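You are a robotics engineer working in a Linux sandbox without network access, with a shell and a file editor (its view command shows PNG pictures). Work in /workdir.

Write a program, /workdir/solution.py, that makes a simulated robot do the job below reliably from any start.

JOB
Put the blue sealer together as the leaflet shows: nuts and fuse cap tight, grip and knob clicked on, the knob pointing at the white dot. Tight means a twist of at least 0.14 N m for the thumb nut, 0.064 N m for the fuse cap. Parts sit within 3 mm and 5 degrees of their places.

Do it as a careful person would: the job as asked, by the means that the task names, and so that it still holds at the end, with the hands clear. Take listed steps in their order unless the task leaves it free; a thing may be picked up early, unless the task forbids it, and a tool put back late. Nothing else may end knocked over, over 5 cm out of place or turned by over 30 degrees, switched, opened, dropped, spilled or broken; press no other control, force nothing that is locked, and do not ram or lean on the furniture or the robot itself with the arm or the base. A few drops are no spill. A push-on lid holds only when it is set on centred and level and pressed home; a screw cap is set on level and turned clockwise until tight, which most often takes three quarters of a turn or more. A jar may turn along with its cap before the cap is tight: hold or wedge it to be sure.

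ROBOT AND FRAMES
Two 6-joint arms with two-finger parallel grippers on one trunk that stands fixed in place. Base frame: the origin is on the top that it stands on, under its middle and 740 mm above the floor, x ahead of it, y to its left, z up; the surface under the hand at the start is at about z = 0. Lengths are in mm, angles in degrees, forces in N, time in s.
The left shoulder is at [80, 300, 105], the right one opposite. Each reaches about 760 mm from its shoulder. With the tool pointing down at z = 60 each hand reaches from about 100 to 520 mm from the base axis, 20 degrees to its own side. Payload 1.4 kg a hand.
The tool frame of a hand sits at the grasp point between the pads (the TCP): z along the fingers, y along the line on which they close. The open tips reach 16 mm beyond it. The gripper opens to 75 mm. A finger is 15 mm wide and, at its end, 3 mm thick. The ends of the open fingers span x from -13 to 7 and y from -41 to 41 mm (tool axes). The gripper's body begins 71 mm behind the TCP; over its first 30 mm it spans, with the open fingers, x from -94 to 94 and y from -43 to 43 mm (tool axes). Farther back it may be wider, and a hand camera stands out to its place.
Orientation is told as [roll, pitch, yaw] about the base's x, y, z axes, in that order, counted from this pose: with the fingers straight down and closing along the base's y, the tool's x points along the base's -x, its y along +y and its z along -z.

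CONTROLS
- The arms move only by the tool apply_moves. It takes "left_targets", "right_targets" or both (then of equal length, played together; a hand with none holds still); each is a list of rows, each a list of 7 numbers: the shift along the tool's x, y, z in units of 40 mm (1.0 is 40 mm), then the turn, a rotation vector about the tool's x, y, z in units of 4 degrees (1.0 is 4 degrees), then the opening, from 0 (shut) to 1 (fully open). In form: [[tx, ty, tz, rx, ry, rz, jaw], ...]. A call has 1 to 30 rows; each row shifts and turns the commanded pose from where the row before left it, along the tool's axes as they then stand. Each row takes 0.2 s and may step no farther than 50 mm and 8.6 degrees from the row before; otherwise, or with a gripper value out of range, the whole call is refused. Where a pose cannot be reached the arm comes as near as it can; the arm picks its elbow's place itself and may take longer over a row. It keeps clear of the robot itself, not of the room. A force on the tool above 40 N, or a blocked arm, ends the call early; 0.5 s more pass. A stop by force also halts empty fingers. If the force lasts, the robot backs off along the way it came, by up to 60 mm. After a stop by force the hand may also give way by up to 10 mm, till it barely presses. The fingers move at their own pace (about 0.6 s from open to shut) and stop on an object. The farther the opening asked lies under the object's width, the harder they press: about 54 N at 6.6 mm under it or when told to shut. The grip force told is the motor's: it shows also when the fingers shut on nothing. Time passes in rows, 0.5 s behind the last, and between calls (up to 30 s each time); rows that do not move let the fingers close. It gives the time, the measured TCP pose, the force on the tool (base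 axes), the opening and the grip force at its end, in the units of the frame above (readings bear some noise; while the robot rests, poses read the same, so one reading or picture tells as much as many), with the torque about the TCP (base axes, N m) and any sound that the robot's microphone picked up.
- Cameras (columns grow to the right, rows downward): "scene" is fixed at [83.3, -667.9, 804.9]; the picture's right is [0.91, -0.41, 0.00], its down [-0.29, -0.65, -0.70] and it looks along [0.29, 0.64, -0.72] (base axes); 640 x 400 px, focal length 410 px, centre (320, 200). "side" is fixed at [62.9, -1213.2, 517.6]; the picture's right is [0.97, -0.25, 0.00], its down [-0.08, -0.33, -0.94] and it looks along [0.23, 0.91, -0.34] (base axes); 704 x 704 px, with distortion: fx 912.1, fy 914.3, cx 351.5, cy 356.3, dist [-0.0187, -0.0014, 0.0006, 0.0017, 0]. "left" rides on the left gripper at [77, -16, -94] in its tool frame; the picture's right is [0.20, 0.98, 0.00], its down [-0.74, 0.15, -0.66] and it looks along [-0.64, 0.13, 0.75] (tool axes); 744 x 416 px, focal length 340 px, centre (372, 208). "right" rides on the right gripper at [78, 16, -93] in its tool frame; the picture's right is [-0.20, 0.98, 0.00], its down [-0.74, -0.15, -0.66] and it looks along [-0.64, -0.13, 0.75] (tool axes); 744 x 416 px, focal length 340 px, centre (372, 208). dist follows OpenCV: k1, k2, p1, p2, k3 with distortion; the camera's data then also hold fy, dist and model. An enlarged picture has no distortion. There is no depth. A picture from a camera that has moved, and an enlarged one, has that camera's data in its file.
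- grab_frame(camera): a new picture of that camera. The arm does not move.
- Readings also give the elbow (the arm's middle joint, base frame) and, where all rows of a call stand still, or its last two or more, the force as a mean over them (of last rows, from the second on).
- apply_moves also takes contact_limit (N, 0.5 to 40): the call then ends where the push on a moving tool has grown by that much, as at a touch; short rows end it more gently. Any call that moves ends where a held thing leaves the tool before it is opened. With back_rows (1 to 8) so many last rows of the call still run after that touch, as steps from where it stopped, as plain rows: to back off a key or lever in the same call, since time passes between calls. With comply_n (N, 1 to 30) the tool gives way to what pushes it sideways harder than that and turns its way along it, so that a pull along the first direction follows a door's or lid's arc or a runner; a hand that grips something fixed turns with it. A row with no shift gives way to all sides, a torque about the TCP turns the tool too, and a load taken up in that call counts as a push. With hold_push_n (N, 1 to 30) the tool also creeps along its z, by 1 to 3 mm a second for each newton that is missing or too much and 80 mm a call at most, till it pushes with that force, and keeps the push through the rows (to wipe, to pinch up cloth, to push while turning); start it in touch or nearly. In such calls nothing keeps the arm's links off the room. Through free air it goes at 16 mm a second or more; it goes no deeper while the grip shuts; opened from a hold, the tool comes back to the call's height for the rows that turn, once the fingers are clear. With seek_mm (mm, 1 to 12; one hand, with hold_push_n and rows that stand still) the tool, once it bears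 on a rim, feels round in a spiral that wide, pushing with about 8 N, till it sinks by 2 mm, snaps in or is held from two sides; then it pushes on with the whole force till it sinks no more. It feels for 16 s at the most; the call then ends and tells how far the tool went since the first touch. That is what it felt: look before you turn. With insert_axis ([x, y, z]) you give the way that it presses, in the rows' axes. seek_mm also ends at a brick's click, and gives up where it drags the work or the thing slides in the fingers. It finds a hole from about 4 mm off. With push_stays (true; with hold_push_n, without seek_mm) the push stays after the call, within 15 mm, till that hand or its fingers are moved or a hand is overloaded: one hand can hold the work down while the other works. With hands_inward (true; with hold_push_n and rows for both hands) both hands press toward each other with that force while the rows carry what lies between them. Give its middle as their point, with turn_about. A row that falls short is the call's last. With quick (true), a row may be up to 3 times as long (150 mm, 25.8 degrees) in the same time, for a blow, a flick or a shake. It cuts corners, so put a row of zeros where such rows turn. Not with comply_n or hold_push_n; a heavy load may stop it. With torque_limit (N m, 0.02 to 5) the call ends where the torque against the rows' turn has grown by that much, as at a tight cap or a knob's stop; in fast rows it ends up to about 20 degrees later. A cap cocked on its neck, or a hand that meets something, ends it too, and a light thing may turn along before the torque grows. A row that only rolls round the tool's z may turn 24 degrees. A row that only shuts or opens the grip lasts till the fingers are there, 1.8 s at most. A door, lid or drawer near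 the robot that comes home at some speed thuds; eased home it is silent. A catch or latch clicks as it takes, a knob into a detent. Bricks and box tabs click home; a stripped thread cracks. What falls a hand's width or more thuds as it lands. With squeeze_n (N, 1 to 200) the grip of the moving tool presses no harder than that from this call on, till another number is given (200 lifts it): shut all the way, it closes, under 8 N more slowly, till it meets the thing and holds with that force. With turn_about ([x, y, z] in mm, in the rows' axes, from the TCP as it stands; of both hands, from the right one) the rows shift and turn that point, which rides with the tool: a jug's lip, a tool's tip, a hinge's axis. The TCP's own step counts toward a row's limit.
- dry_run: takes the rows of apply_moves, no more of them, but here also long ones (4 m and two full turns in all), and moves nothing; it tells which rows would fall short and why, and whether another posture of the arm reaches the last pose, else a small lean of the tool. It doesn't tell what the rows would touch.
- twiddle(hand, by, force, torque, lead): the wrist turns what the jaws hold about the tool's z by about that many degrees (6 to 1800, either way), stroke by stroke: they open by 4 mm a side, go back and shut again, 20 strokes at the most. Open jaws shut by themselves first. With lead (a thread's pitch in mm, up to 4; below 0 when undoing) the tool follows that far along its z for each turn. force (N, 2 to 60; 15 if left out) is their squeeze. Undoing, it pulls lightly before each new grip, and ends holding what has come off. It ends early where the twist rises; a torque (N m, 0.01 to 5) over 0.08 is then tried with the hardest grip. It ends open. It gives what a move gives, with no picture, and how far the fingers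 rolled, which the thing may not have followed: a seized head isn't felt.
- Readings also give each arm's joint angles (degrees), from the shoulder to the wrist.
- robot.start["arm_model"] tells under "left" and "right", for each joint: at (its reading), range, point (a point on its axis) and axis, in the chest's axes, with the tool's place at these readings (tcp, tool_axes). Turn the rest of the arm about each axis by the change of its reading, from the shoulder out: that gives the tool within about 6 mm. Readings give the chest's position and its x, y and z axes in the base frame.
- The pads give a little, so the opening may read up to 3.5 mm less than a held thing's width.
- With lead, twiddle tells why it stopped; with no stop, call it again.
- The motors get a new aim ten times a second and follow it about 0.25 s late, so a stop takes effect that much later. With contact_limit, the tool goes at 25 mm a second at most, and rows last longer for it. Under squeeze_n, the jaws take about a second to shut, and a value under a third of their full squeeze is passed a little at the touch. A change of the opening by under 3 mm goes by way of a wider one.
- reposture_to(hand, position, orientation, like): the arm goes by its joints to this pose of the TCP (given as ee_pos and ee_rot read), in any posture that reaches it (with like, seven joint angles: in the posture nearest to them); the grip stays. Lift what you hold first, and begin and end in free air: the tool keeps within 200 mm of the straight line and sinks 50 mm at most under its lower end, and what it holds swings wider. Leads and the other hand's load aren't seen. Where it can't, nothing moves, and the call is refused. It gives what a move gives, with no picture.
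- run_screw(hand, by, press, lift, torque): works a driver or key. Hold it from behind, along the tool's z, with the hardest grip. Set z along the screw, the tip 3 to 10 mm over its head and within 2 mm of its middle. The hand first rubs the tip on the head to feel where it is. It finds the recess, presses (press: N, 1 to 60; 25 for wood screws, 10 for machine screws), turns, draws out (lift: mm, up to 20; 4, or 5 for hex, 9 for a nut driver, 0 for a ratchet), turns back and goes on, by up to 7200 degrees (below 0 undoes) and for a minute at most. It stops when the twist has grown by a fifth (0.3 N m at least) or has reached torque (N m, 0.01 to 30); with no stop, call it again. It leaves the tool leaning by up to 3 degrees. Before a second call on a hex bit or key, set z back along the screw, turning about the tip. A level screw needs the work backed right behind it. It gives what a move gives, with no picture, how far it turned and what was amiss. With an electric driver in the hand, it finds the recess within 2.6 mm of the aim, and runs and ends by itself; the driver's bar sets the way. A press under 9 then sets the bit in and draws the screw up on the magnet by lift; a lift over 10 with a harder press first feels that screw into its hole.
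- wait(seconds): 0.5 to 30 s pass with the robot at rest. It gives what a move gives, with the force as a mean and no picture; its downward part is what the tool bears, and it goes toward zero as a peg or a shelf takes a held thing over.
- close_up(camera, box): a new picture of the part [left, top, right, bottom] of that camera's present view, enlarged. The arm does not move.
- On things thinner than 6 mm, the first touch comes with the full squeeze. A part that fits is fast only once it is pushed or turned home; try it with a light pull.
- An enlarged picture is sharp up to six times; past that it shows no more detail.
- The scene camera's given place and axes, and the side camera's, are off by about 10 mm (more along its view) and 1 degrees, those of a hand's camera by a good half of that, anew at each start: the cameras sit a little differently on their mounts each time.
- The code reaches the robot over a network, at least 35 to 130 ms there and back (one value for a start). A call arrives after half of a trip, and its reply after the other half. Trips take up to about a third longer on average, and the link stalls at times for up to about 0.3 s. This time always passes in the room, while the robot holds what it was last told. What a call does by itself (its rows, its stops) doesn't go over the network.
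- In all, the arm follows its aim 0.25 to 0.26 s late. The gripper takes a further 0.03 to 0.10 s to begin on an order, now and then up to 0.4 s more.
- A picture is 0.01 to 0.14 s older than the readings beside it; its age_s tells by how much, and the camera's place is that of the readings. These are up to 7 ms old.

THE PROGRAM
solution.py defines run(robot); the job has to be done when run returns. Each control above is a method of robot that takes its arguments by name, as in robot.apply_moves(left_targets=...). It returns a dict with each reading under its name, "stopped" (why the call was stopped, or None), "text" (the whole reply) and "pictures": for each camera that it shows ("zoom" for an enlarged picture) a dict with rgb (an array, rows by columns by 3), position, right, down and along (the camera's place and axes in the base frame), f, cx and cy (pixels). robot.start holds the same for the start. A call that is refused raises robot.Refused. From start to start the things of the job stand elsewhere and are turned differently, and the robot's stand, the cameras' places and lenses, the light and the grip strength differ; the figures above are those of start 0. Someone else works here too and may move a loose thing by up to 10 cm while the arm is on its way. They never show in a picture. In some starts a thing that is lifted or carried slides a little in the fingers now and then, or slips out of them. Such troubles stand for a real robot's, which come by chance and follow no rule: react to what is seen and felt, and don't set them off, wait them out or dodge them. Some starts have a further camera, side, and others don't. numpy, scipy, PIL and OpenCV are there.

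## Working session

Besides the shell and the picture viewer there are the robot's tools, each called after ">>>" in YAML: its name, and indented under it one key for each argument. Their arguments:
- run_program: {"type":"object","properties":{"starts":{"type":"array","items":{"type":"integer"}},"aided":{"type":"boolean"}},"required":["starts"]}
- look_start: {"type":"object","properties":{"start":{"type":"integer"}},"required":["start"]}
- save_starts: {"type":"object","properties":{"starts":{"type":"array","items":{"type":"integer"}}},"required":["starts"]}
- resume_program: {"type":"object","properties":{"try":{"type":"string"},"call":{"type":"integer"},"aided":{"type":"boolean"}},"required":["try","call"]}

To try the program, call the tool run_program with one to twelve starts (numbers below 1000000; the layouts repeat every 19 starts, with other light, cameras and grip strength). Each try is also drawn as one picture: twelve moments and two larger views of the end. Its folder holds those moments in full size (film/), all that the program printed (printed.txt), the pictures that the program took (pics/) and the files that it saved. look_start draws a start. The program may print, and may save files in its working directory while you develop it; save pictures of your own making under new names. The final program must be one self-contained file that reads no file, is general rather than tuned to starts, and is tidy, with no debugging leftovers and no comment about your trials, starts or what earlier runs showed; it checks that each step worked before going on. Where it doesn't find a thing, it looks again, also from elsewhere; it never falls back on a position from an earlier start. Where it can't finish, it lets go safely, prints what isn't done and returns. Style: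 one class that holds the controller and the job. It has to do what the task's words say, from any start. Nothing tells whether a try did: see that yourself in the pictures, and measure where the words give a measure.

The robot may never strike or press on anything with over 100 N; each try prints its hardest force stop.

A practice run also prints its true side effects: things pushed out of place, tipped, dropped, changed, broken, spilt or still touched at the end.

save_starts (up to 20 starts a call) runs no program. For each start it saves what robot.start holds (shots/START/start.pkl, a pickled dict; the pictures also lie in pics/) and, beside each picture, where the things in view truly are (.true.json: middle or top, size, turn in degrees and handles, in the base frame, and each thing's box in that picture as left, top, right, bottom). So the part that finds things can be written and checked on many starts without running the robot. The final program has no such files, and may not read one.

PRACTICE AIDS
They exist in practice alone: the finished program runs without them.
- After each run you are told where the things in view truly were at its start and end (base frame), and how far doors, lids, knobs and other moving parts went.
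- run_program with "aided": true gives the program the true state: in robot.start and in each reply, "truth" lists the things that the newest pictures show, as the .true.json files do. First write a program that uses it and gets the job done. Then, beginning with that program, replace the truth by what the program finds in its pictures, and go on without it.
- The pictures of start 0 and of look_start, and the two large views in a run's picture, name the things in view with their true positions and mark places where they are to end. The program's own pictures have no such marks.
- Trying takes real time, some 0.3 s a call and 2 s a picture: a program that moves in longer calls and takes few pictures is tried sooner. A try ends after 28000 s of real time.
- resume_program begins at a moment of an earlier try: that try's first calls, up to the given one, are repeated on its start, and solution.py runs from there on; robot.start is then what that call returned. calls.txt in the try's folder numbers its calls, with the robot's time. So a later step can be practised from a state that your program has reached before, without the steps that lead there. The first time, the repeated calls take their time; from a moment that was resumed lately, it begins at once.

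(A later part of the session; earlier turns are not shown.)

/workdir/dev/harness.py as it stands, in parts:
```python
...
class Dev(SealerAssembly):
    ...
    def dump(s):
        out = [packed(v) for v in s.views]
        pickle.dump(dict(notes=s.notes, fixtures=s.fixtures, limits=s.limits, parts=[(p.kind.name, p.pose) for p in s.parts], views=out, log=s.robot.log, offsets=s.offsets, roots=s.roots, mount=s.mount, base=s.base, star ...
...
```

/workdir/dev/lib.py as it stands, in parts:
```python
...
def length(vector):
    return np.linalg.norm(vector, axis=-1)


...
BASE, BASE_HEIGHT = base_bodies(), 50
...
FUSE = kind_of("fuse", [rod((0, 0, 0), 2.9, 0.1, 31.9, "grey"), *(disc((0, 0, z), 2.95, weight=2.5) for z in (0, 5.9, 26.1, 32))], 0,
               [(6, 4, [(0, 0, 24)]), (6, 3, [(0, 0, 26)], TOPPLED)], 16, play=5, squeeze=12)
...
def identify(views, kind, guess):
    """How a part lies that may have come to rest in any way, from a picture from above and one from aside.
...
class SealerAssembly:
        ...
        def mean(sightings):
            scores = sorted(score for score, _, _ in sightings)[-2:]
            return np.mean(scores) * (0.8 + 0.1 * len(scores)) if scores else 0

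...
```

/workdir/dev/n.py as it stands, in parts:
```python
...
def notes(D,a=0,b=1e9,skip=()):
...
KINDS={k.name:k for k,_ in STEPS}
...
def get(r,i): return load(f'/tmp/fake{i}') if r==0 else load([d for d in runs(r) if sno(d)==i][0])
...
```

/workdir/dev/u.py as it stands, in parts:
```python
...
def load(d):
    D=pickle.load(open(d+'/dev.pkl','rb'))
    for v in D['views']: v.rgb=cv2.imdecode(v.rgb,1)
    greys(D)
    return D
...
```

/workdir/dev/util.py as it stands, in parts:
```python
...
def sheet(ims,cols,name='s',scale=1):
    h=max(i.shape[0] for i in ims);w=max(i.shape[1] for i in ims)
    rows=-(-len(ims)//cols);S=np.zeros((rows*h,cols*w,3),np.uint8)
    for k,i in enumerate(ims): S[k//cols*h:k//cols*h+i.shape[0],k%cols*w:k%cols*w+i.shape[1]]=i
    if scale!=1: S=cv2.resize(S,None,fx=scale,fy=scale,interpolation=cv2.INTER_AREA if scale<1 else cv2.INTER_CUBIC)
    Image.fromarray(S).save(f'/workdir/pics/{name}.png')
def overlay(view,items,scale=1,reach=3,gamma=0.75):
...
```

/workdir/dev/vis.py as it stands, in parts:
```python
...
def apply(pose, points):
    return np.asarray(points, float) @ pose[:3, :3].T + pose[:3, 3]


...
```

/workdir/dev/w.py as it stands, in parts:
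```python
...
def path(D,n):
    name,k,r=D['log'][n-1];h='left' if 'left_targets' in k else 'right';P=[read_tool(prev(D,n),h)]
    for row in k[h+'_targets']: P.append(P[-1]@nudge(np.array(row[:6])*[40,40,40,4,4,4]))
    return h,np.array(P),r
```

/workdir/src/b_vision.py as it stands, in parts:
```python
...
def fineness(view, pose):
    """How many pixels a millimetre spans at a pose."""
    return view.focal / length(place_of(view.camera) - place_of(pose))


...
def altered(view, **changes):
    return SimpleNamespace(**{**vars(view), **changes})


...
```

View /workdir/pics/s.png

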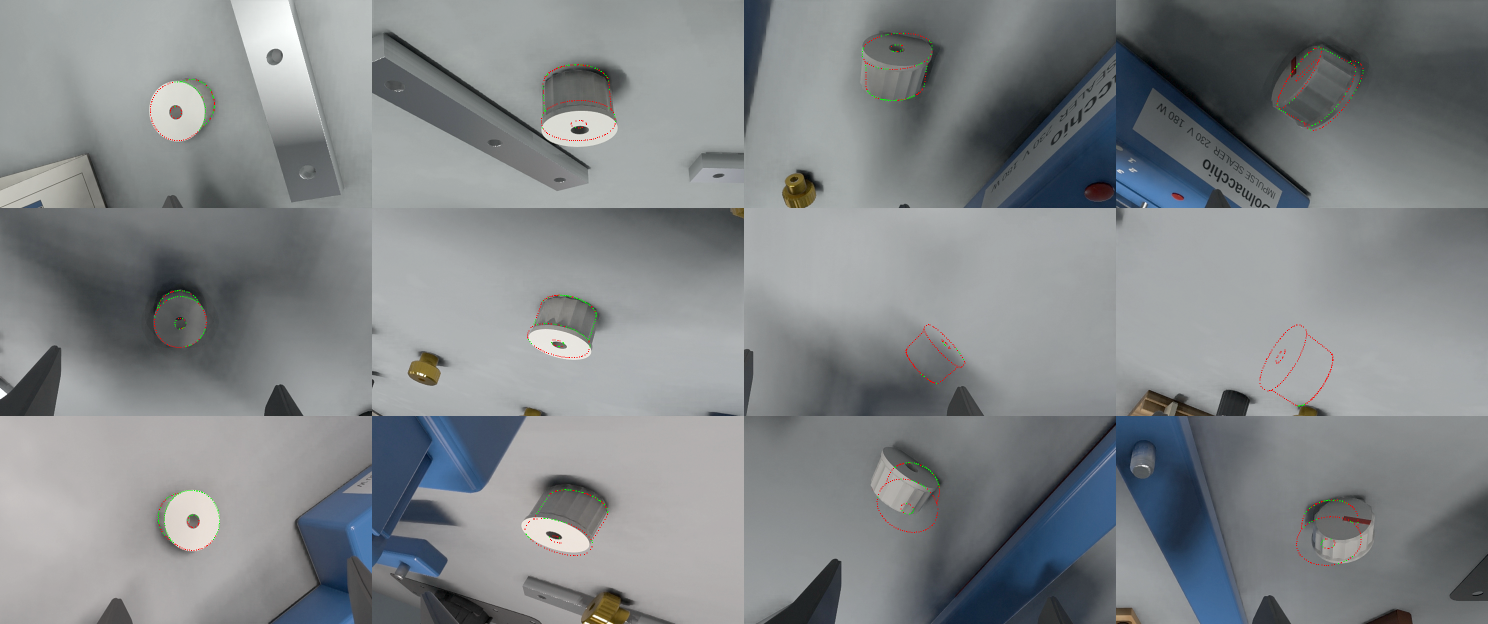

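```bash
cd /workdir/src; cat b_vision.py | sed -n '1,351p'
```

```text
# ---------------------------------------------------------------- bodies and pictures

# What makes a material stand out from what lies round it: weights on the logarithms of red, green and blue.
TINTS = {"blue": (-1, 0, 1), "unblue": (1, 0, -1), "brass": (0.5, 0.5, -1), "tan": (0.5, 0.5, -1), "red": (1, -0.5, -0.5),
         "black": (-0.4, -0.4, -0.2), "white": (0.6, 0.4, 0), "grey": (0, 0, 0), "any": (0, 0, 0), None: (0, 0, 0)}
# The materials' own colours: the logarithms of red and of blue over green.
HUES = {"blue": (-0.45, 0.43), "brass": (0.21, -0.92), "tan": (0.24, -0.42), "red": (0.48, -0.35), "black": (0, 0), "grey": (0, 0),
        "white": (0, 0)}
LOGS = np.log(np.arange(256, dtype=np.float32) + 8)


def solid(corners, tint=None, soft=0.0, creases=False, weight=1.0):
    """A convex body: the hull of its corners, grown by `soft`. Without a tint it only hides things."""
    corners = np.asarray(corners, float)
    hull = ConvexHull(corners)
    face, gone = np.nonzero(hull.neighbors > np.arange(len(hull.neighbors))[:, None])
    one, other = hull.equations[face, :3], hull.equations[hull.neighbors[face, gone], :3]
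    a, b = (corners[hull.simplices[face, (gone + k) % 3]] for k in (1, 2))
    cuts = (length(b - a) // 8 + 1).astype(int) * ((one * other).sum(1) < 0.99999)
    edge = np.repeat(np.arange(len(cuts)), cuts)
    pieces = (b - a)[edge] / cuts[edge, None]
    starts = a[edge] + pieces * (np.arange(len(edge)) - (np.cumsum(cuts) - cuts)[edge])[:, None]
    low, high = corners.min(0) - soft, corners.max(0) + soft
    return SimpleNamespace(corners=corners, tint=tint, soft=soft, creases=creases, weight=weight, middle=(low + high) / 2,
                           half=(high - low) / 2, planes=np.unique(hull.equations.round(5), axis=0) - [0, 0, 0, soft],
                           starts=starts, pieces=pieces, one=one[edge], other=other[edge])


def box(x, y, z, tint=None, soft=0.0, **more):
    return solid(grid(*[(min(span) + soft, max(span) - soft) for span in (x, y, z)]), tint, soft, **more)


def lathe(at, profile, tint=None, axis=Z, **more):
    """A round body about the line through `at`; the profile lists (radius, height)."""
    corners = [(r * np.cos(a), r * np.sin(a), h) for r, h in profile for a in np.arange(36) * np.pi / 18]
    return solid(np.roll(corners, axis - Z, axis=1) + at, tint, **more)


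def rod(at, radius, low, high, tint=None, bevel=0.0, **more):
    return lathe(at, [(radius, low), (radius, high - bevel), (radius - bevel, high)], tint, **more)


def disc(at, radius, tint="any", **more):
    """A round mark, or the mouth of a hole."""
    return rod(at, radius, -0.02, 0.02, tint, **more)


def placed(bodies, pose, tinted=False):
    """The larger bodies of a model, moved to a pose; unless they are `tinted`, as mere obstacles."""
    return [solid(apply(pose, body.corners), body.tint if tinted else None, body.soft, body.creases) for body in bodies if body.half.min() > 0.3]


def edges_of(body, eye, focal, spacing):
    """Points about `spacing` pixels apart on the edges seen from `eye`, their normals, and which are on the rim."""
    rays = body.starts - eye
    first, second = (body.one * rays).sum(1) < 0, (body.other * rays).sum(1) < 0
    rim = first != second
    keep = np.flatnonzero(rim | first & second & ((body.one * body.other).sum(1) < 0.5) & body.creases)
    across = np.cross(body.pieces[keep], unit(rays[keep]))
    pixels = length(across) * focal / length(rays[keep])
    total = np.r_[0, np.cumsum(pixels)]
    marks = np.arange(spacing / 2, total[-1], spacing)
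    i = np.searchsorted(total, marks) - 1
    edge = keep[i]
    normals = unit(across[i])
    normals *= np.sign((normals * (body.one + body.other)[edge]).sum(1))[:, None]
    points = body.starts[edge] + body.pieces[edge] * ((marks - total[i]) / pixels[i])[:, None]
    return points + body.soft * normals * rim[edge, None], normals, rim[edge]


def hidden_by(body, eye, points, margin=0.0):
    far = length(points - eye)
    rays = (points - eye) / far[:, None]
    middle = body.middle - eye
    hit = middle @ middle - (rays @ middle) ** 2 < (length(body.half) + 2 * margin) ** 2
    if hit.any():
        slope = rays[hit] @ body.planes[:, :3].T
        cut = (margin - body.planes[:, :3] @ eye - body.planes[:, 3]) / np.where(abs(slope) < 1e-9, 1e-9, slope)
        enter, leave = np.where(slope <= -1e-9, cut, 0).max(1), np.where(slope > -1e-9, cut, np.inf).min(1)
        hit[hit] = (enter < leave) & (enter < far[hit] - 0.4)
    return hit


def hue_of(logs):
    return logs[..., ::2] - logs[..., 1:2]


def make_view(picture, camera, blockers=(), grey=(0, 0)):
    """A picture with its camera's pose, the things (bodies, pose, margin) that may block the sight and the hue of grey in it."""
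    rgb = np.asarray(picture["rgb"], np.uint8)
    return SimpleNamespace(rgb=rgb, focal=picture["f"], centre=np.array([picture["cx"], picture["cy"]]) - 0.5,
                           size=np.array(rgb.shape[1::-1]), camera=camera, blockers=list(blockers), grey=grey)


def fineness(view, pose):
    """How many pixels a millimetre spans at a pose."""
    return view.focal / length(place_of(view.camera) - place_of(pose))


def coarsened(view, pose):
    """The view, with no more than three pixels to a millimetre at a pose: the models are no finer than that."""
    scale = min(1, 3 / fineness(view, pose))
    rgb = cv2.resize(view.rgb, None, fx=scale, fy=scale, interpolation=cv2.INTER_AREA)
    return altered(view, rgb=rgb, focal=view.focal * scale, centre=(view.centre + 0.5) * scale - 0.5, size=np.array(rgb.shape[1::-1]))


def altered(view, **changes):
    return SimpleNamespace(**{**vars(view), **changes})


def project(view, points):
    local = apply(inverse(view.camera), points)
    return local[..., :2] / np.maximum(local[..., 2:], 1e-3) * view.focal + view.centre


def in_sight(view, points):
    pixels = project(view, points)
    seen = ((pixels > 3) & (pixels < view.size - 4)).all(1)
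    for bodies, pose, margin in view.blockers:
        back = inverse(pose)
        eye, local = place_of(back @ view.camera), apply(back, points)
        for body in bodies:
            seen[seen] = ~hidden_by(body, eye, local[seen], margin)
    return seen


def on_level(view, pixel, z):
    ray = view.camera[:3, :3] @ np.r_[(pixel - view.centre) / view.focal, 1]
    return place_of(view.camera) + ray * (z - view.camera[2, 3]) / min(ray[2], -0.05)


def sample(image, pixels):
    pixels = np.asarray(pixels, np.float32)
    return cv2.remap(np.float32(image), pixels[..., 0], pixels[..., 1], cv2.INTER_LINEAR, borderMode=cv2.BORDER_REPLICATE)


def outline(view, bodies, pose, spacing=4.0):
    """The edges of a model that a view should show: not those that are hidden or lie against their own material."""
    eye = place_of(inverse(pose) @ view.camera)
    found = {i: edges_of(body, eye, view.focal, spacing) for i, body in enumerate(bodies) if body.tint}
    owner = np.concatenate([np.full(len(edges[0]), i) for i, edges in found.items()])
    points, normals, rim = (np.concatenate(x) for x in zip(*found.values()))
    seen, tints = in_sight(view, apply(pose, points)), np.array([TINTS[body.tint] for body in bodies])[owner] * rim[:, None]
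    behind = eye + 3 * (points + 0.5 * normals - eye)
    for i, body in enumerate(bodies):
        test = seen & (owner != i)
        alike = (tints[test] @ TINTS[body.tint] > 0) & (tints[test] == TINTS[body.tint]).all(1)
        seen[test] = ~hidden_by(body, eye, np.where(alike[:, None], behind[test], points[test]))
    owner, points = owner[seen], points[seen]
    return SimpleNamespace(view=view, owner=owner, points=points, pixels=project(view, apply(pose, points)),
                           normals=unit(normals[seen] @ (inverse(view.camera) @ pose)[:2, :3].T),
                           weights=np.array([body.weight for body in bodies])[owner], tints=tints[seen], rim=rim[seen])


def trace(edges, reach):
    """Adds to an outline the edges that its picture shows across it, up to `reach` pixels away."""
    steps = np.arange(-reach - 3, reach + 4)
    lines = edges.pixels[:, None] + steps[:, None] * edges.normals[:, None]
    beside = edges.normals[:, None, ::-1] * [1, -1]
    colour = sum(np.split(sample(edges.view.rgb, np.vstack([lines + k * beside for k in (-1.2, 0, 1.2)])), 3)) / 3
    slope = length(colour[:, 3:-1] - colour[:, 1:-3])
    before, peak, after = slope[:, :-2], slope[:, 1:-1], slope[:, 2:]
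    contrast = (peak / (colour[:, 3:-3].mean(2) + 25)) ** 2
    tint = np.einsum("nlc,nc->nl", np.log(colour + 8), edges.tints)
    stands_out = np.where(edges.tints.any(1)[:, None], np.clip((tint[:, :-6] - tint[:, 6:]) / 0.2, 0, 1), 1)
    edges.strength = ((peak > before) & (peak >= after)) * stands_out * contrast / (contrast + 0.12 ** 2)
    edges.offsets = steps[3:-3] + np.clip((before - after) / np.minimum(2 * (before + after - 2 * peak), -1e-6), -0.5, 0.5)
    return edges


def match(edges, pose, blur, growth=0.0):
    """How far each point lies from its edge (pixels), with the rim grown a little, how surely, and how that changes with the pose."""
    local = inverse(edges.view.camera) @ pose
    points = apply(local, edges.points)
    flat = points[:, :2] / points[:, 2:]
    moved = ((flat * edges.view.focal + edges.view.centre - edges.pixels) * edges.normals).sum(1) + growth * edges.rim
    gaps = edges.offsets - moved[:, None]
    odds = edges.strength * np.exp(-0.5 * (gaps / blur) ** 2)
    total = odds.sum(1)
    push = np.c_[edges.normals, -(flat * edges.normals).sum(1)] * edges.view.focal / points[:, 2:] @ local[:3, :3]
    return (odds * gaps).sum(1) / (total + 1e-9), 1.2 * total / (total + 0.2), np.c_[push, np.radians(np.cross(edges.points, push))]


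def fit(views, bodies, guess, slack, reach=6.0, start=None, axes=None):
    """Fits a model's edges to pictures. `slack` is how far the guess may be off along and about its axes (or those
    of `axes`) and `reach` how many pixels to search. Gives the pose and the share of its edges that were met."""
    pose, growth = guess if start is None else start, np.zeros(len(views))
    spin = np.kron(np.eye(2), guess[:3, :3].T @ (guess if axes is None else axes)[:3, :3])
    # Each picture may show the rim a little larger or smaller than the model has it, which tells nothing of the distance.
    stiffness = block_diag(spin / np.square(slack) @ spin.T, *[(0.3 * fineness(view, guess)) ** -2 for view in views])
    for stage in np.geomspace(reach, 2.5, 2 + int(np.log2(reach / 2.5))):
        outlines = enumerate(outline(view, bodies, pose) for view in views)
        outlines = {i: trace(edges, int(1.5 * stage + 1)) for i, edges in outlines if len(edges.points)}
        if not outlines:
            return guess, 0.0
        weights = np.concatenate([edges.weights for edges in outlines.values()])
        rims = np.vstack([np.outer(edges.rim, np.eye(len(views))[i]) for i, edges in outlines.items()])
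        for blur in np.geomspace(stage / 1.5, stage / 3, 6):
            gap, sure, change = map(np.concatenate, zip(*(match(edges, pose, blur, growth[i]) for i, edges in outlines.items())))
            trust, change = sure * weights / (2 * blur) ** 2, np.c_[change, rims]
            pull = change.T @ (trust * gap) - stiffness @ np.r_[step_between(guess, pose), growth]
            step = np.linalg.solve(change.T * trust @ change + stiffness, pull)
            pose, growth = pose @ nudge(step[:6]), growth + step[6:]
    return pose, float(sure @ weights / max(weights.sum(), 60))


def edge_field(logs, tint, blur):
    """Which way a tint falls off at each pixel, as complex numbers up to 1; without a tint, with doubled angles."""
    level = cv2.GaussianBlur(logs @ np.float32(tint) if any(tint) else logs, (0, 0), blur)
    right, down = (cv2.Sobel(level, -1, k, 1 - k, scale=-(blur + 0.5) / 8) for k in (1, 0))
    if any(tint):
        size = np.sqrt(right ** 2 + down ** 2 + 0.08 ** 2)
        return cv2.merge([right / size, down / size]).view(np.complex64)[..., 0]
    xx, yy, xy = (product @ np.float32([0.3, 0.4, 0.3]) for product in (right * right, down * down, right * down))
    size = xx + yy + 0.04 ** 2
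    return cv2.merge([(xx - yy) / size, 2 * xy / size]).view(np.complex64)[..., 0]


def search(views, bodies, pose, steps, blur, fewest=12, facing=None):
    """Of the poses that the steps lead to, the one whose edges the pictures bear out best, and how well (up to 1).
    Edges may be made to count only as far as they are `facing` along a direction of the model."""
    poses, scores, total = pose @ nudge(steps), np.zeros(len(steps)), 0
    for view in views:
        edges, frames = outline(view, bodies, pose, 1.5 + 2 * blur), np.float32(inverse(view.camera) @ poses)
        if not len(edges.points):
            continue
        if facing is not None:
            edges.weights *= (unit(project(view, apply(pose, edges.points + facing)) - edges.pixels) * edges.normals).sum(1) ** 2
        total += edges.weights.sum()
        x, y, z = (frames[:, row] @ np.float32(np.c_[edges.points, np.ones(len(edges.points))]).T for row in range(3))
        u, v = ((p / z * view.focal + float(middle + 1.5)).clip(0, int(size) + 1).astype(np.int32)
                for p, middle, size in zip((x, y), view.centre, view.size))
        left, top = (max(0, p.min() - 3 - int(3 * blur)) for p in (u, v))
        logs = LOGS[view.rgb[top:v.max() + 3 + int(3 * blur), left:u.max() + 3 + int(3 * blur)]]
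        cells = (v - top) * (logs.shape[1] + 2) + u - left
        for tint in np.unique(edges.tints, axis=0):
            some = (edges.tints == tint).all(1)
            normals = (edges.normals[some] @ [1, -1j]) ** (1 if any(tint) else 2) * edges.weights[some]
            scores += (np.pad(edge_field(logs, tint, blur), 1).take(cells[:, some]) @ np.complex64(normals)).real
    return poses[scores.argmax()], scores.max() / max(total, fewest)


def agreement(view, bodies, pose, blur):
    return search([view], bodies, pose, np.zeros((1, 6)), blur)[1]


def steps_round(pose, view, across, depth=(0,), tilt=(0,), yaw=(0,), along=None):
    """Trial steps from a pose: along and across the thing, up and down the line of sight, and turns."""
    steps = grid(across if along is None else along, across, depth, tilt, tilt, yaw)
    steps[:, :3] = steps[:, :3] * [1, 1, 0] + steps[:, 2:3] * unit(place_of(inverse(pose) @ view.camera))
    return steps


def spaced(limit, step):
    return np.arange(-(limit // step), limit // step + 1) * float(step)


def flattened(views, area, level, scale):
    """The pictures laid flat at a level (logarithms of their colours), each with its share in every cell."""
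    xs, ys = (np.arange(*span, scale) for span in area)
    coarse = grid(ys[2::5], xs[2::5], [level])[:, [1, 0, 2]]
    cells = np.array([(scale, 0, xs[0]), (0, scale, ys[0]), (0, 0, level), (0, 0, 1)])
    flats, worths = [], []
    for view in views:
        sight = place_of(view.camera) - coarse
        worth = (in_sight(view, coarse) * unit(sight)[:, 2].clip(0) ** 3 * (300 / length(sight)) ** 2).reshape(len(ys[2::5]), -1)
        if worth.any():
            lens = np.array([(view.focal, 0, view.centre[0], 0), (0, view.focal, view.centre[1], 0), (0, 0, 1, 0)])
            flats.append(cv2.warpPerspective(LOGS[view.rgb], lens @ inverse(view.camera) @ cells, (len(xs), len(ys)),
                                             flags=cv2.WARP_INVERSE_MAP | cv2.INTER_LINEAR, borderMode=cv2.BORDER_REPLICATE))
            worths.append(cv2.resize(cv2.erode(np.float32(worth), np.ones((2, 2))), (len(xs), len(ys))))
    total = sum(worths) + 0.01
    return [(flat, worth / total) for flat, worth in zip(flats, worths)]


def scan(views, bodies, rest, area, period, count):
    """The likeliest places on the table for a model that lies as `rest` says, with their scores.
    The pictures are laid flat at the height of its outline, which is then tried at every place and turn."""
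    above = SimpleNamespace(camera=shift(0, 0, 3000) @ turn(X, 180), focal=3000, centre=np.array([500, 500]),
                            size=np.array([1000, 1000]), blockers=[])
    edges = outline(above, bodies, rest, 2)
    points = apply(rest, edges.points)
    level, radius = np.median(points[:, 2]), length(points[:, :2]).max()
    scale = max(1.5, radius / 32)
    near = abs(points[:, 2] - level) < 12
    spots, normals = points[near, :2] @ [1, 1j] / scale, edges.normals[near] @ [1, -1j]
    tints, weights = edges.tints[near], edges.weights[near] / edges.weights[near].sum()
    flats = flattened(views, area, level, scale)
    if not flats:
        return []
    size, half = flats[0][1].shape, int(radius / scale) + 2
    shape = [fft.next_fast_len(side + half) for side in size]
    spectra = {tuple(tint): fft.fft2(sum(edge_field(logs, tint, 0.9) * share for logs, share in flats), shape)
               for tint in np.unique(tints, axis=0)}
    best, yaws = np.zeros(size), np.zeros(size)
    for yaw in np.arange(0, max(period, 1), np.degrees(2 * scale / radius)):
        spin, product = np.exp(1j * np.radians(yaw)), 0
        for tint, spectrum in spectra.items():
            some = (tints == tint).all(1)
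            at, stamp = (spots[some] * spin).round(), np.zeros(shape, np.complex64)
            np.add.at(stamp, (at.imag.astype(int), at.real.astype(int)), weights[some] * (normals[some] * spin) ** (1 if any(tint) else 2))
            product = product + spectrum * fft.fft2(stamp).conj()
        score = fft.ifft2(product).real[:size[0], :size[1]]
        best, yaws = np.maximum(best, score), np.where(score > best, yaw, yaws)
    peaks = np.argwhere((best == cv2.dilate(best, np.ones((half // 2 + 5,) * 2))) & (best > 0.1))
    peaks = sorted(map(tuple, peaks), key=lambda peak: -best[peak])[:count]
    return [(shift(area[0][0] + column * scale, area[1][0] + row * scale) @ turn(Z, yaws[row, column]) @ rest, best[row, column])
            for row, column in peaks]


def corners_of(bodies, inward=0.0):
    return np.vstack([body.middle + (body.half - inward).clip(0) * grid([-1, 1], [-1, 1], [-1, 1]) for body in bodies])


def distance_to(bodies, points):
    """How far points lie outside the boxes round some bodies."""
    beyond = [abs(points - body.middle) - body.half for body in bodies]
    return np.min([length(each.clip(0)) + each.max(-1).clip(None, 0) for each in beyond], 0)


def marks_of(bodies):
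    """A few points that stand for a model: its middle, its ends or its corners, by its size."""
    corners = np.vstack([body.corners for body in bodies if body.tint])
    low, high = corners.min(0), corners.max(0)
    return grid(*[(a, b) if b - a > 60 else [(a + b) / 2] for a, b in zip(low, high)])


def best_views(views, bodies, pose, count):
    """The views that show most of a model, from near and from above."""
    points = apply(pose, corners_of(bodies[:3], 3))
    points = np.vstack([points, (points + points.mean(0)) / 2])
    sights = np.array([place_of(view.camera) - points.mean(0) for view in views])
    worth = np.array([in_sight(view, points).mean() ** 3 * view.focal for view in views]) * unit(sights)[:, 2] / length(sights).clip(200)
    return [views[i] for i in np.argsort(-worth)[:count] if worth[i] > max(0.1, 0.3 * worth.max())]


def likeness(view, bodies, pose):
    """How well a picture shows a model at a pose: by its edges, its main colour and how much of it is in sight."""
    pixel, edges = fineness(view, pose), outline(view, bodies, pose)
    main = next(body for body in bodies if body.tint in HUES)
    rim = edges.rim & np.array([body.tint == main.tint for body in bodies])[edges.owner]
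    coloured = 0.5
    if rim.any():
        inside, outside = (np.log(sample(view.rgb, (edges.pixels + mm * pixel * edges.normals)[None, rim])[0] + 8) for mm in (-2.5, 6))
        coloured = np.interp(np.median(length(hue_of(inside) - view.grey - HUES[main.tint])), [0.25, 0.5], [1, 0.4])
        if main.tint == "black":
            coloured *= np.interp(np.median((inside - outside) @ TINTS["black"]), [0.12, 0.3], [0.4, 1])
    whole = outline(altered(view, blockers=[], centre=view.centre + 1000, size=view.size + 2000), bodies, pose)
    shown = min(1, edges.weights.sum() / (0.7 * whole.weights.sum() + 1e-9))
    return agreement(view, bodies, pose, max(0.7, 0.45 * pixel)) * coloured * shown
```

```bash
cd /workdir/dev; export OMP_NUM_THREADS=1; for s in 2 15 8; do python - <<E | grep -v '^   arr' | grep -v guess | cut -c1-150 | head -42
from n import *
D=get(26,$s)
ends=[0]+[n[0] for n in D['notes'] if n[2]=='done'];names=[n[3] for n in D['notes'] if n[2]=='done']
i=names.index('fuse');notes(D,ends[i]+1,ends[i+1],('base','before','table','lifted','load'))
E
echo =====; done
```

```text
24 41 examined fuse [0.68] [339.9 378.6  25.5] [-0. -0.  1.]
24 41 plan fuse left 0.91 True False 1.0 False
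30 50 gripped fuse 5.7 [ 0.5 -0.3  1.  -0.1  0.  -0.6]
34 56 dropped fuse t [297.7 356.8 127.7]
35 57 setback Setback('the fuse slipped out of the left hand')
47 93 examined fuse [0.27] [476.   58.8  40.7] [-1.  -0.   0.1]
47 93 checked fuse 0.48 0.34 0.0 [459.2  45.3  67. ] [476.   58.8  40.7]
51 101 examined fuse [0.34] [338.  131.6  52.8] [-0.1  0.1  1. ]
51 101 checked fuse 0.39 0.36 0.0 [332.6 133.2  66. ] [338.  131.6  52.8]
55 109 examined fuse [0.3] [298.9 359.3  14.8] [-1.  0. -0.]
55 109 checked fuse 0.38 0.32 0.0 [302.6 356.3   2.9] [298.9 359.3  14.8]
67 139 examined fuse [0.19] [340.3 134.9  92.6] [ 0. -0.  1.]
67 139 checked fuse 0.65 0.34 0.02 [343.6 125.3  66. ] [340.3 134.9  92.6]
71 146 examined fuse [0.26] [345.3 130.3  51.5] [0.  0.2 1. ]
71 146 checked fuse 0.56 0.36 0.0 [344.6 127.6  80. ] [345.3 130.3  51.5]
75 154 examined fuse [0.11] [405.3 143.6  87.8] [-1.   0.   0.1]
75 154 checked fuse 0.39 0.21 0.0 [404.7 151.9  80. ] [405.3 143.6  87.8]
99 220 examined fuse [0.08] [324.2  11.9  67.4] [0.1 0.  1. ]
99 220 checked fuse 0.51 0.22 0.08 [344.1  24.   66. ] [324.2  11.9  67.4]
103 229 examined fuse [0.38] [295.9 356.4   3. ] [-1.  0.  0.]
103 229 checked fuse 0.38 0.38 0.0 [303.7 367.8   3. ] [295.9 356.4   3. ]
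107 237 examined fuse [0.14] [428.   46.4  61.2] [-1.   0.   0.1]
107 237 checked fuse 0.36 0.21 0.0 [425.2  53.1  66. ] [428.   46.4  61.2]
131 295 examined fuse [0.19] [391.6 265.1  -2.4] [0.1 0.1 1. ]
131 295 checked fuse 0.37 0.25 0.0 [400.2 264.9  10.9] [391.6 265.1  -2.4]
136 308 examined fuse [0.41] [324.1  12.1  45. ] [-0.1 -0.   1. ]
136 308 checked fuse 0.36 0.41 0.0 [307.9  -2.8  66. ] [324.1  12.1  45. ]
140 322 examined fuse [0.11] [  94.  -228.1   29.2] [0.1 0.1 1. ]
140 322 checked fuse 0.34 0.19 0.0 [  95.2 -238.6   16. ] [  94.  -228.1   29.2]
145 337 examined fuse [0.38] [302.1 359.    3. ] [-1.  0.  0.]
145 337 plan fuse left 11.93 True False 0.77 False
146 341 setback Setback('the left arm was stopped: out of reach')
154 351 examined fuse [0.3] [303.4 361.9   3. ] [-1.  0.  0.]
154 351 plan fuse left 12.63 True False 0.77 False
155 356 setback Setback('the left arm was stopped: out of reach')
162 366 done fuse
=====
97 168 examined fuse [0.71] [348.1 571.3  23.7] [0. 0. 1.]
97 168 plan fuse left 1.29 True False 1.0 False
104 184 gripped fuse 5.1 [ 0.3  0.5 -0.  -0.3  0.3 -0.2]
108 189 dropped fuse t [291.2 529.7 114.6]
109 190 setback Setback('the fuse slipped out of the left hand')
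121 221 examined fuse [0.2] [307.8 544.6 -16.8] [ 0. -0.  1.]
121 221 checked fuse 0.57 0.32 0.0 [288.6 533.9  16. ] [307.8 544.6 -16.8]
125 228 examined fuse [0.15] [466.5 286.6  84. ] [-1.  0.  0.]
125 228 checked fuse 0.33 0.21 0.0 [464.9 309.4  66.9] [466.5 286.6  84. ]
137 260 examined fuse [0.4] [362.3 287.5  54.8] [-0.2 -0.   1. ]
137 260 checked fuse 0.48 0.42 0.0 [367.9 295.1  80. ] [362.3 287.5  54.8]
141 268 examined fuse [0.31] [361.7 289.8  58.4] [ 0. -0.  1.]
141 268 checked fuse 0.47 0.36 0.0 [356.1 292.4  80. ] [361.7 289.8  58.4]
145 274 examined fuse [0.08] [503.8 309.1  95.3] [-1.  -0.  -0.1]
145 274 checked fuse 0.45 0.2 0.0 [488.8 305.8  67. ] [503.8 309.1  95.3]
168 324 examined fuse [0.16] [ 262.8 -200.7    3. ] [-1.  0.  0.]
168 324 checked fuse 0.42 0.25 0.0 [ 273.8 -193.9    2.9] [ 262.8 -200.7    3. ]
173 335 examined fuse [0.15] [506.  297.9  46.3] [-1.  -0.   0.1]
173 335 checked fuse 0.37 0.22 0.0 [485.2 299.   52.9] [506.  297.9  46.3]
177 344 examined fuse [0.12] [431.8 341.6  50.2] [-1.  -0.  -0.3]
177 344 checked fuse 0.32 0.19 0.0 [420.1 326.8  80. ] [431.8 341.6  50.2]
201 403 examined fuse [0.15] [415.2 320.4 101.1] [0. 0. 1.]
201 403 checked fuse 0.39 0.23 0.0 [424.9 326.6  66. ] [415.2 320.4 101.1]
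205 410 examined fuse [0.18] [457.3 234.2  64.2] [0. 0. 1.]
205 410 checked fuse 0.34 0.24 0.0 [478.2 215.5  52.9] [457.3 234.2  64.2]
209 419 examined fuse [0.08] [487.6 198.4  81.8] [-0.  0.  1.]
209 419 checked fuse 0.34 0.17 0.0 [476.1 229.1  53. ] [487.6 198.4  81.8]
232 480 examined fuse [0.33] [ 395.4 -188.5   24.4] [-1.   0.  -0.3]
232 480 checked fuse 0.35 0.33 0.0 [ 401.3 -190.6    2.9] [ 395.4 -188.5   24.4]
236 491 done fuse
=====
104 206 examined fuse [0.6] [339.3 572.8  23.7] [-0.  0.  1.]
104 206 plan fuse left 1.96 True False 0.98 False
112 218 gripped fuse 5.5 [ 1.4 -0.3  1.3  0.2  0.1 -0.2]
116 224 dropped fuse b [357.2 321.  115.5]
117 226 setback Setback('the fuse slipped out of the left hand')
124 232 inspect fuse 0.29 [-0.2  0.2 -0.4 -0.1 -0.2 -0. ] [0.01, 0.06]
133 249 examined fuse [0.27] [364.5 323.7  75. ] [ 0. -0.  1.]
133 249 checked fuse 0.63 0.39 0.0 [356.9 319.9  66. ] [364.5 323.7  75. ]
137 254 examined fuse [0.55] [355.3 320.6  68.2] [0. 0. 1.]
137 254 checked fuse 0.49 0.55 0.0 [350.9 326.   80. ] [355.3 320.6  68.2]
145 273 examined fuse [0.07] [335.1 256.1  97.4] [ 0.1 -0.   1. ]
145 273 checked fuse 0.5 0.21 0.0 [358.6 248.8  66. ] [335.1 256.1  97.4]
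149 282 examined fuse [0.22] [490.6 329.   58.8] [-1.   0.   0.1]
149 282 checked fuse 0.39 0.28 0.0 [489.7 324.4  52.9] [490.6 329.   58.8]
153 291 examined fuse [0.3] [361.4 319.4  74.9] [ 0.  -0.1  1. ]
161 309 examined fuse [0.2] [319.7 412.    3.1] [0.  0.1 1. ]
161 309 checked fuse 0.37 0.26 0.0 [322.5 420.6  24. ] [319.7 412.    3.1]
165 320 examined fuse [0.08] [488.8 244.3  71.7] [-0.  -0.1  1. ]
165 320 checked fuse 0.34 0.17 0.0 [475.4 228.   66. ] [488.8 244.3  71.7]
169 325 examined fuse [0.36] [368.6 311.1  66.6] [-0.  0.  1.]
169 325 checked fuse 0.48 0.4 0.15 [356.4 319.6  66. ] [368.6 311.1  66.6]
181 353 examined fuse [0.29] [321.4 429.5  28.8] [ 0. -0.  1.]
181 353 checked fuse 0.38 0.32 0.0 [319.3 431.9  24. ] [321.4 429.5  28.8]
185 361 examined fuse [0.04] [337.2 243.8  71.7] [-1.   0.  -0.1]
185 361 checked fuse 0.32 0.14 0.0 [350.5 232.   52.9] [337.2 243.8  71.7]
211 420 examined fuse [0.09] [397.7 580.1  25.7] [-1.  0.  0.]
211 420 checked fuse 0.34 0.17 0.0 [405.8 581.1  24. ] [397.7 580.1  25.7]
237 485 examined fuse [0.16] [360.3 300.6 133.8] [0.  0.1 1. ]
237 485 checked fuse 0.52 0.28 0.15 [372.2 319.4  80. ] [360.3 300.6 133.8]
241 492 examined fuse [0.25] [365.6 209.3  64.6] [ 0.1 -0.2  1. ]
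241 492 checked fuse 0.36 0.29 0.0 [365.  201.5  66. ] [365.6 209.3  64.6]
245 499 examined fuse [0.05] [365.4 153.7  73.1] [-1. -0. -0.]
245 499 checked fuse 0.35 0.15 0.0 [376.7 157.3  53. ] [365.4 153.7  73.1]
263 529 done fuse
=====
```

```bash
cd /workdir/dev; export OMP_NUM_THREADS=1; python - <<'E'
from n import *
ims=[]
for s,ns in ((2,(55,103)),(15,(121,)),(8,(133,137,153))):
    D=get(26,s);V={v.n:v for v in D['views']}
    for n in D['notes']:
        if n[2]=='examined' and n[0] in ns:
            ims+= [overlay(V[k],[(FUSE.bodies,n[6])],1)[40:376,180:564] for k in n[5]]
            print(s,n[0],[(t['centre'],t.get('yaw'),t.get('tilt')) for t in D['log'][n[0]-1][2].get('truth',[]) if t['name'].endswith('fuse')],[round(fineness(V[k],n[6]),1) for k in n[5]])
sheet(ims,4,'s',0.9)
E
```

```text
2 55 [([297.0, 356.0, 8.0], 90.0, 73)] [np.float64(4.6), np.float64(5.5)]
2 103 [([297.0, 356.0, 8.0], 90.0, 73)] [np.float64(5.6), np.float64(5.4)]
15 121 [([289.0, 535.0, 16.0], 84.0, 0)] [np.float64(3.9), np.float64(3.2)]
8 133 [([354.0, 321.0, 66.0], 36.0, 0)] [np.float64(4.3), np.float64(3.6)]
8 137 [([354.0, 321.0, 66.0], 36.0, 0)] [np.float64(3.5), np.float64(3.5)]
8 153 [([354.0, 321.0, 66.0], 36.0, 0)] [np.float64(4.5), np.float64(4.6)]
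```

View /workdir/pics/s.png

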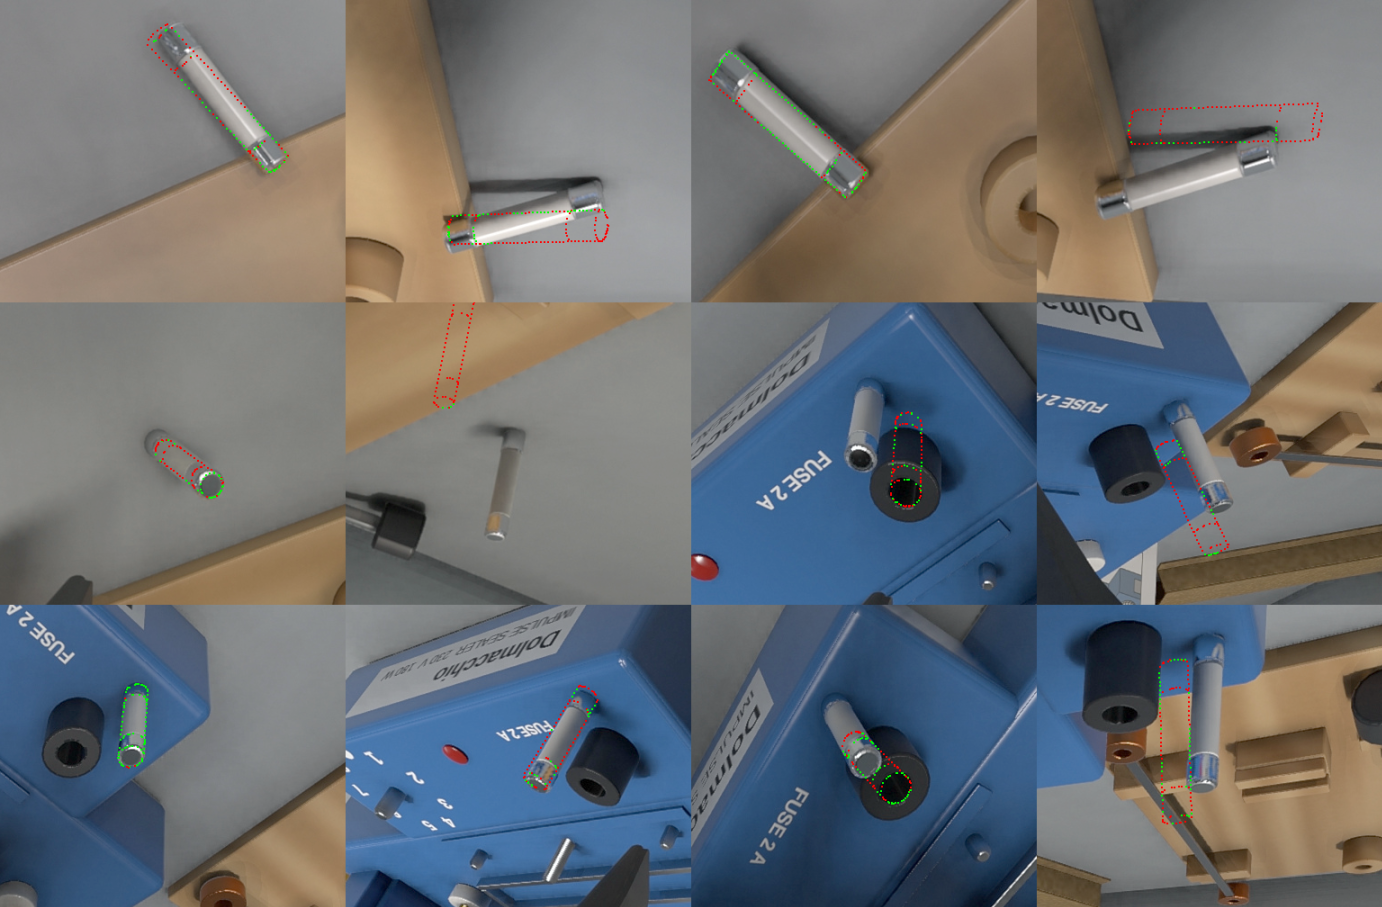

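```bash
cd /workdir/dev; export OMP_NUM_THREADS=1; ls -la ../runs/*/dev.pkl | awk '{print $9}' | cut -d/ -f3 | tr '\n' ' '; cat > id1.py <<'E'
from n import *
import os
cases=[]
for f in sorted(glob.glob('/workdir/runs/02[1-6]*/dev.pkl')):
    D=load(os.path.dirname(f));V={v.n:v for v in D['views']}
    for n in D['notes']:
        if n[2]!='guess' or not all(k in V for k in n[5]): continue
        kind=KINDS[n[3]];off=0
        if n[0]>len(D['log']): continue
        tr=[t for k in n[5] for t in D['log'][k-1][2].get('truth') or [] if t['name'].rstrip(' 0123456789').endswith(kind.name)]
        m=apply(n[4],kind.middle)[0];t=min(tr,key=lambda t:length(t['centre']-m),default=None)
        if t is not None and length(t['centre']-m)>35+kind.high[0]*.5: t=None
        vs=[altered(V[k],rgb=cv2.imencode('.png',V[k].rgb)[1],blockers=V[k].blockers+[(BASE[:2],n[6],2.0)]) for k in n[5]]
        cases.append((f.split('/')[-2],n[0],kind.name,n[4],vs,t))
pickle.dump(cases,open('/tmp/idcases.pkl','wb'));print(len(cases),sum(c[-1] is not None for c in cases))
import collections;print(collections.Counter((c[2],c[-1] is not None) for c in cases))
print({t['name'] for l in D['log'] for t in l[2].get('truth') or []})
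E
python id1.py
```

```text
011_start10 011_start12 011_start15 011_start16 011_start17 011_start2 011_start5 011_start8 012_start0 012_start12 012_start13 012_start16 012_start3 012_start6 013_start0 013_start13 013_start3 014_start0 014_start3 015_start13 017_start0 018_start0 019_start0 020_start0 020_start10 020_start13 020_start16 021_start12 021_start13 021_start15 021_start8 021_start9 022_start26 025_start0 025_start12 025_start13 025_start16 025_start2 025_start3 025_start5 025_start8 026_start0 026_start10 026_start13 026_start15 026_start2 026_start3 026_start8 131 76
Counter({('fuse', False): 36, ('timer knob', True): 20, ('timer knob', False): 17, ('fuse cap', True): 16, ('thumb nut', True): 13, ('fuse', True): 10, ('pressure arm', True): 5, ('strip cover', True): 4, ('clamp strip', True): 3, ('heating element', True): 3, ('insulating bar', True): 1, ('heating element', False): 1, ('hinge pin', True): 1, ('fuse cap', False): 1})
{'strip cover', 'pressure arm', 'fuse cap', 'timer knob', 'fuse', 'insulating bar', 'heating element', 'clamp strip', 'hinge pin', 'palm grip', 'thumb nut', 'sealer base'}
```

```bash
cd /workdir/dev; export OMP_NUM_THREADS=1; cat > id2.py <<'E'
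from n import *
cases=pickle.load(open('/tmp/idcases.pkl','rb'));out=[];half=int(sys.argv[2])
for i,(run,no,name,guess,vs,t) in enumerate(cases):
    if i%2!=half: continue
    kind=KINDS[name];vs=[altered(v,rgb=cv2.imdecode(v.rgb,1)) for v in vs];t0=time.time()
    pose,score=identify(vs,kind,guess);m=apply(pose,kind.middle)[0]
    out.append((i,pose,score,time.time()-t0))
pickle.dump(out,open(f'/tmp/id_{sys.argv[1]}{half}.pkl','wb'))
E
cat > id3.py <<'E'
from n import *
cases=pickle.load(open('/tmp/idcases.pkl','rb'))
R=[{o[0]:o[1:] for h in (0,1) for o in pickle.load(open(f'/tmp/id_{a}{h}.pkl','rb'))} for a in sys.argv[1:]]
for name,kind in KINDS.items():
    idx=[i for i,c in enumerate(cases) if c[2]==name]
    if not idx: continue
    for r in R:
        tr=[]
        for i in idx:
            t=cases[i][-1]
            if t is None: continue
            p,s,_=r[i];e=length(apply(p,kind.middle)[0]-t['centre']);tl=np.degrees(np.arccos(p[2,2].clip(-1,1)));d=abs(tl-t.get('tilt',0))
            if kind is FUSE: d=min(d,abs(180-tl-t.get('tilt',0)))
            tr.append(f"{s:.2f}"[1:]+(f"(#{i} e{e:.0f} t{d:.0f})" if e>7 or (d>12 and not kind.long) else ''))
        print(name[-6:],f'{np.mean([r[i][2] for i in idx]):.1f}s',*tr,'| false',*sorted([f"{r[i][1]:.2f}"[1:] for i in idx if cases[i][-1] is None])[::-1][:8])
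E
python id2.py old 0 & python id2.py old 1; wait; python id3.py old
```

```text
ng bar 0.4s .48(#19 e37 t78) | false
lement 2.4s .22(#20 e66 t72) .39(#22 e32 t18) .66 | false .37
mb nut 2.5s .91 .86 .86 .89 .89 .74 .73 .89 .89 .82 .59 .80 .93 | false
 cover 2.1s .74 .82 .86 .82 | false
 strip 1.3s .64 .68 .85 | false
fuse 1.1s .27(#62 e39 t1) .31(#82 e8 t15) .39(#87 e5 t17) .34(#92 e8 t17) .35(#93 e10 t17) .26(#107 e14 t4) .57 .30(#111 e11 t7) .38(#114 e18 t2) .35(#118 e71 t7) | false .48 .41 .38 .37 .33 .31 .31 .31
r knob 1.4s .46 .37(#6 e22 t0) .40(#12 e9 t2) .70 .70 .76 .81 .78 .59 .65 .29(#51 e6 t92) .78 .75 .67 .69 .64 .70 .76 .64 .27(#127 e9 t76) | false .43 .38 .34 .29 .28 .25 .23 .23
se cap 1.4s .79 .70 .87 .74 .77 .80 .71 .82 .76 .87 .69 .42(#101 e4 t81) .51(#102 e24 t83) .63 .52 .81 | false .07
re arm 3.3s .36 .30(#16 e24 t9) .28 .43 .79 | false
ge pin 1.1s .69 | false
```

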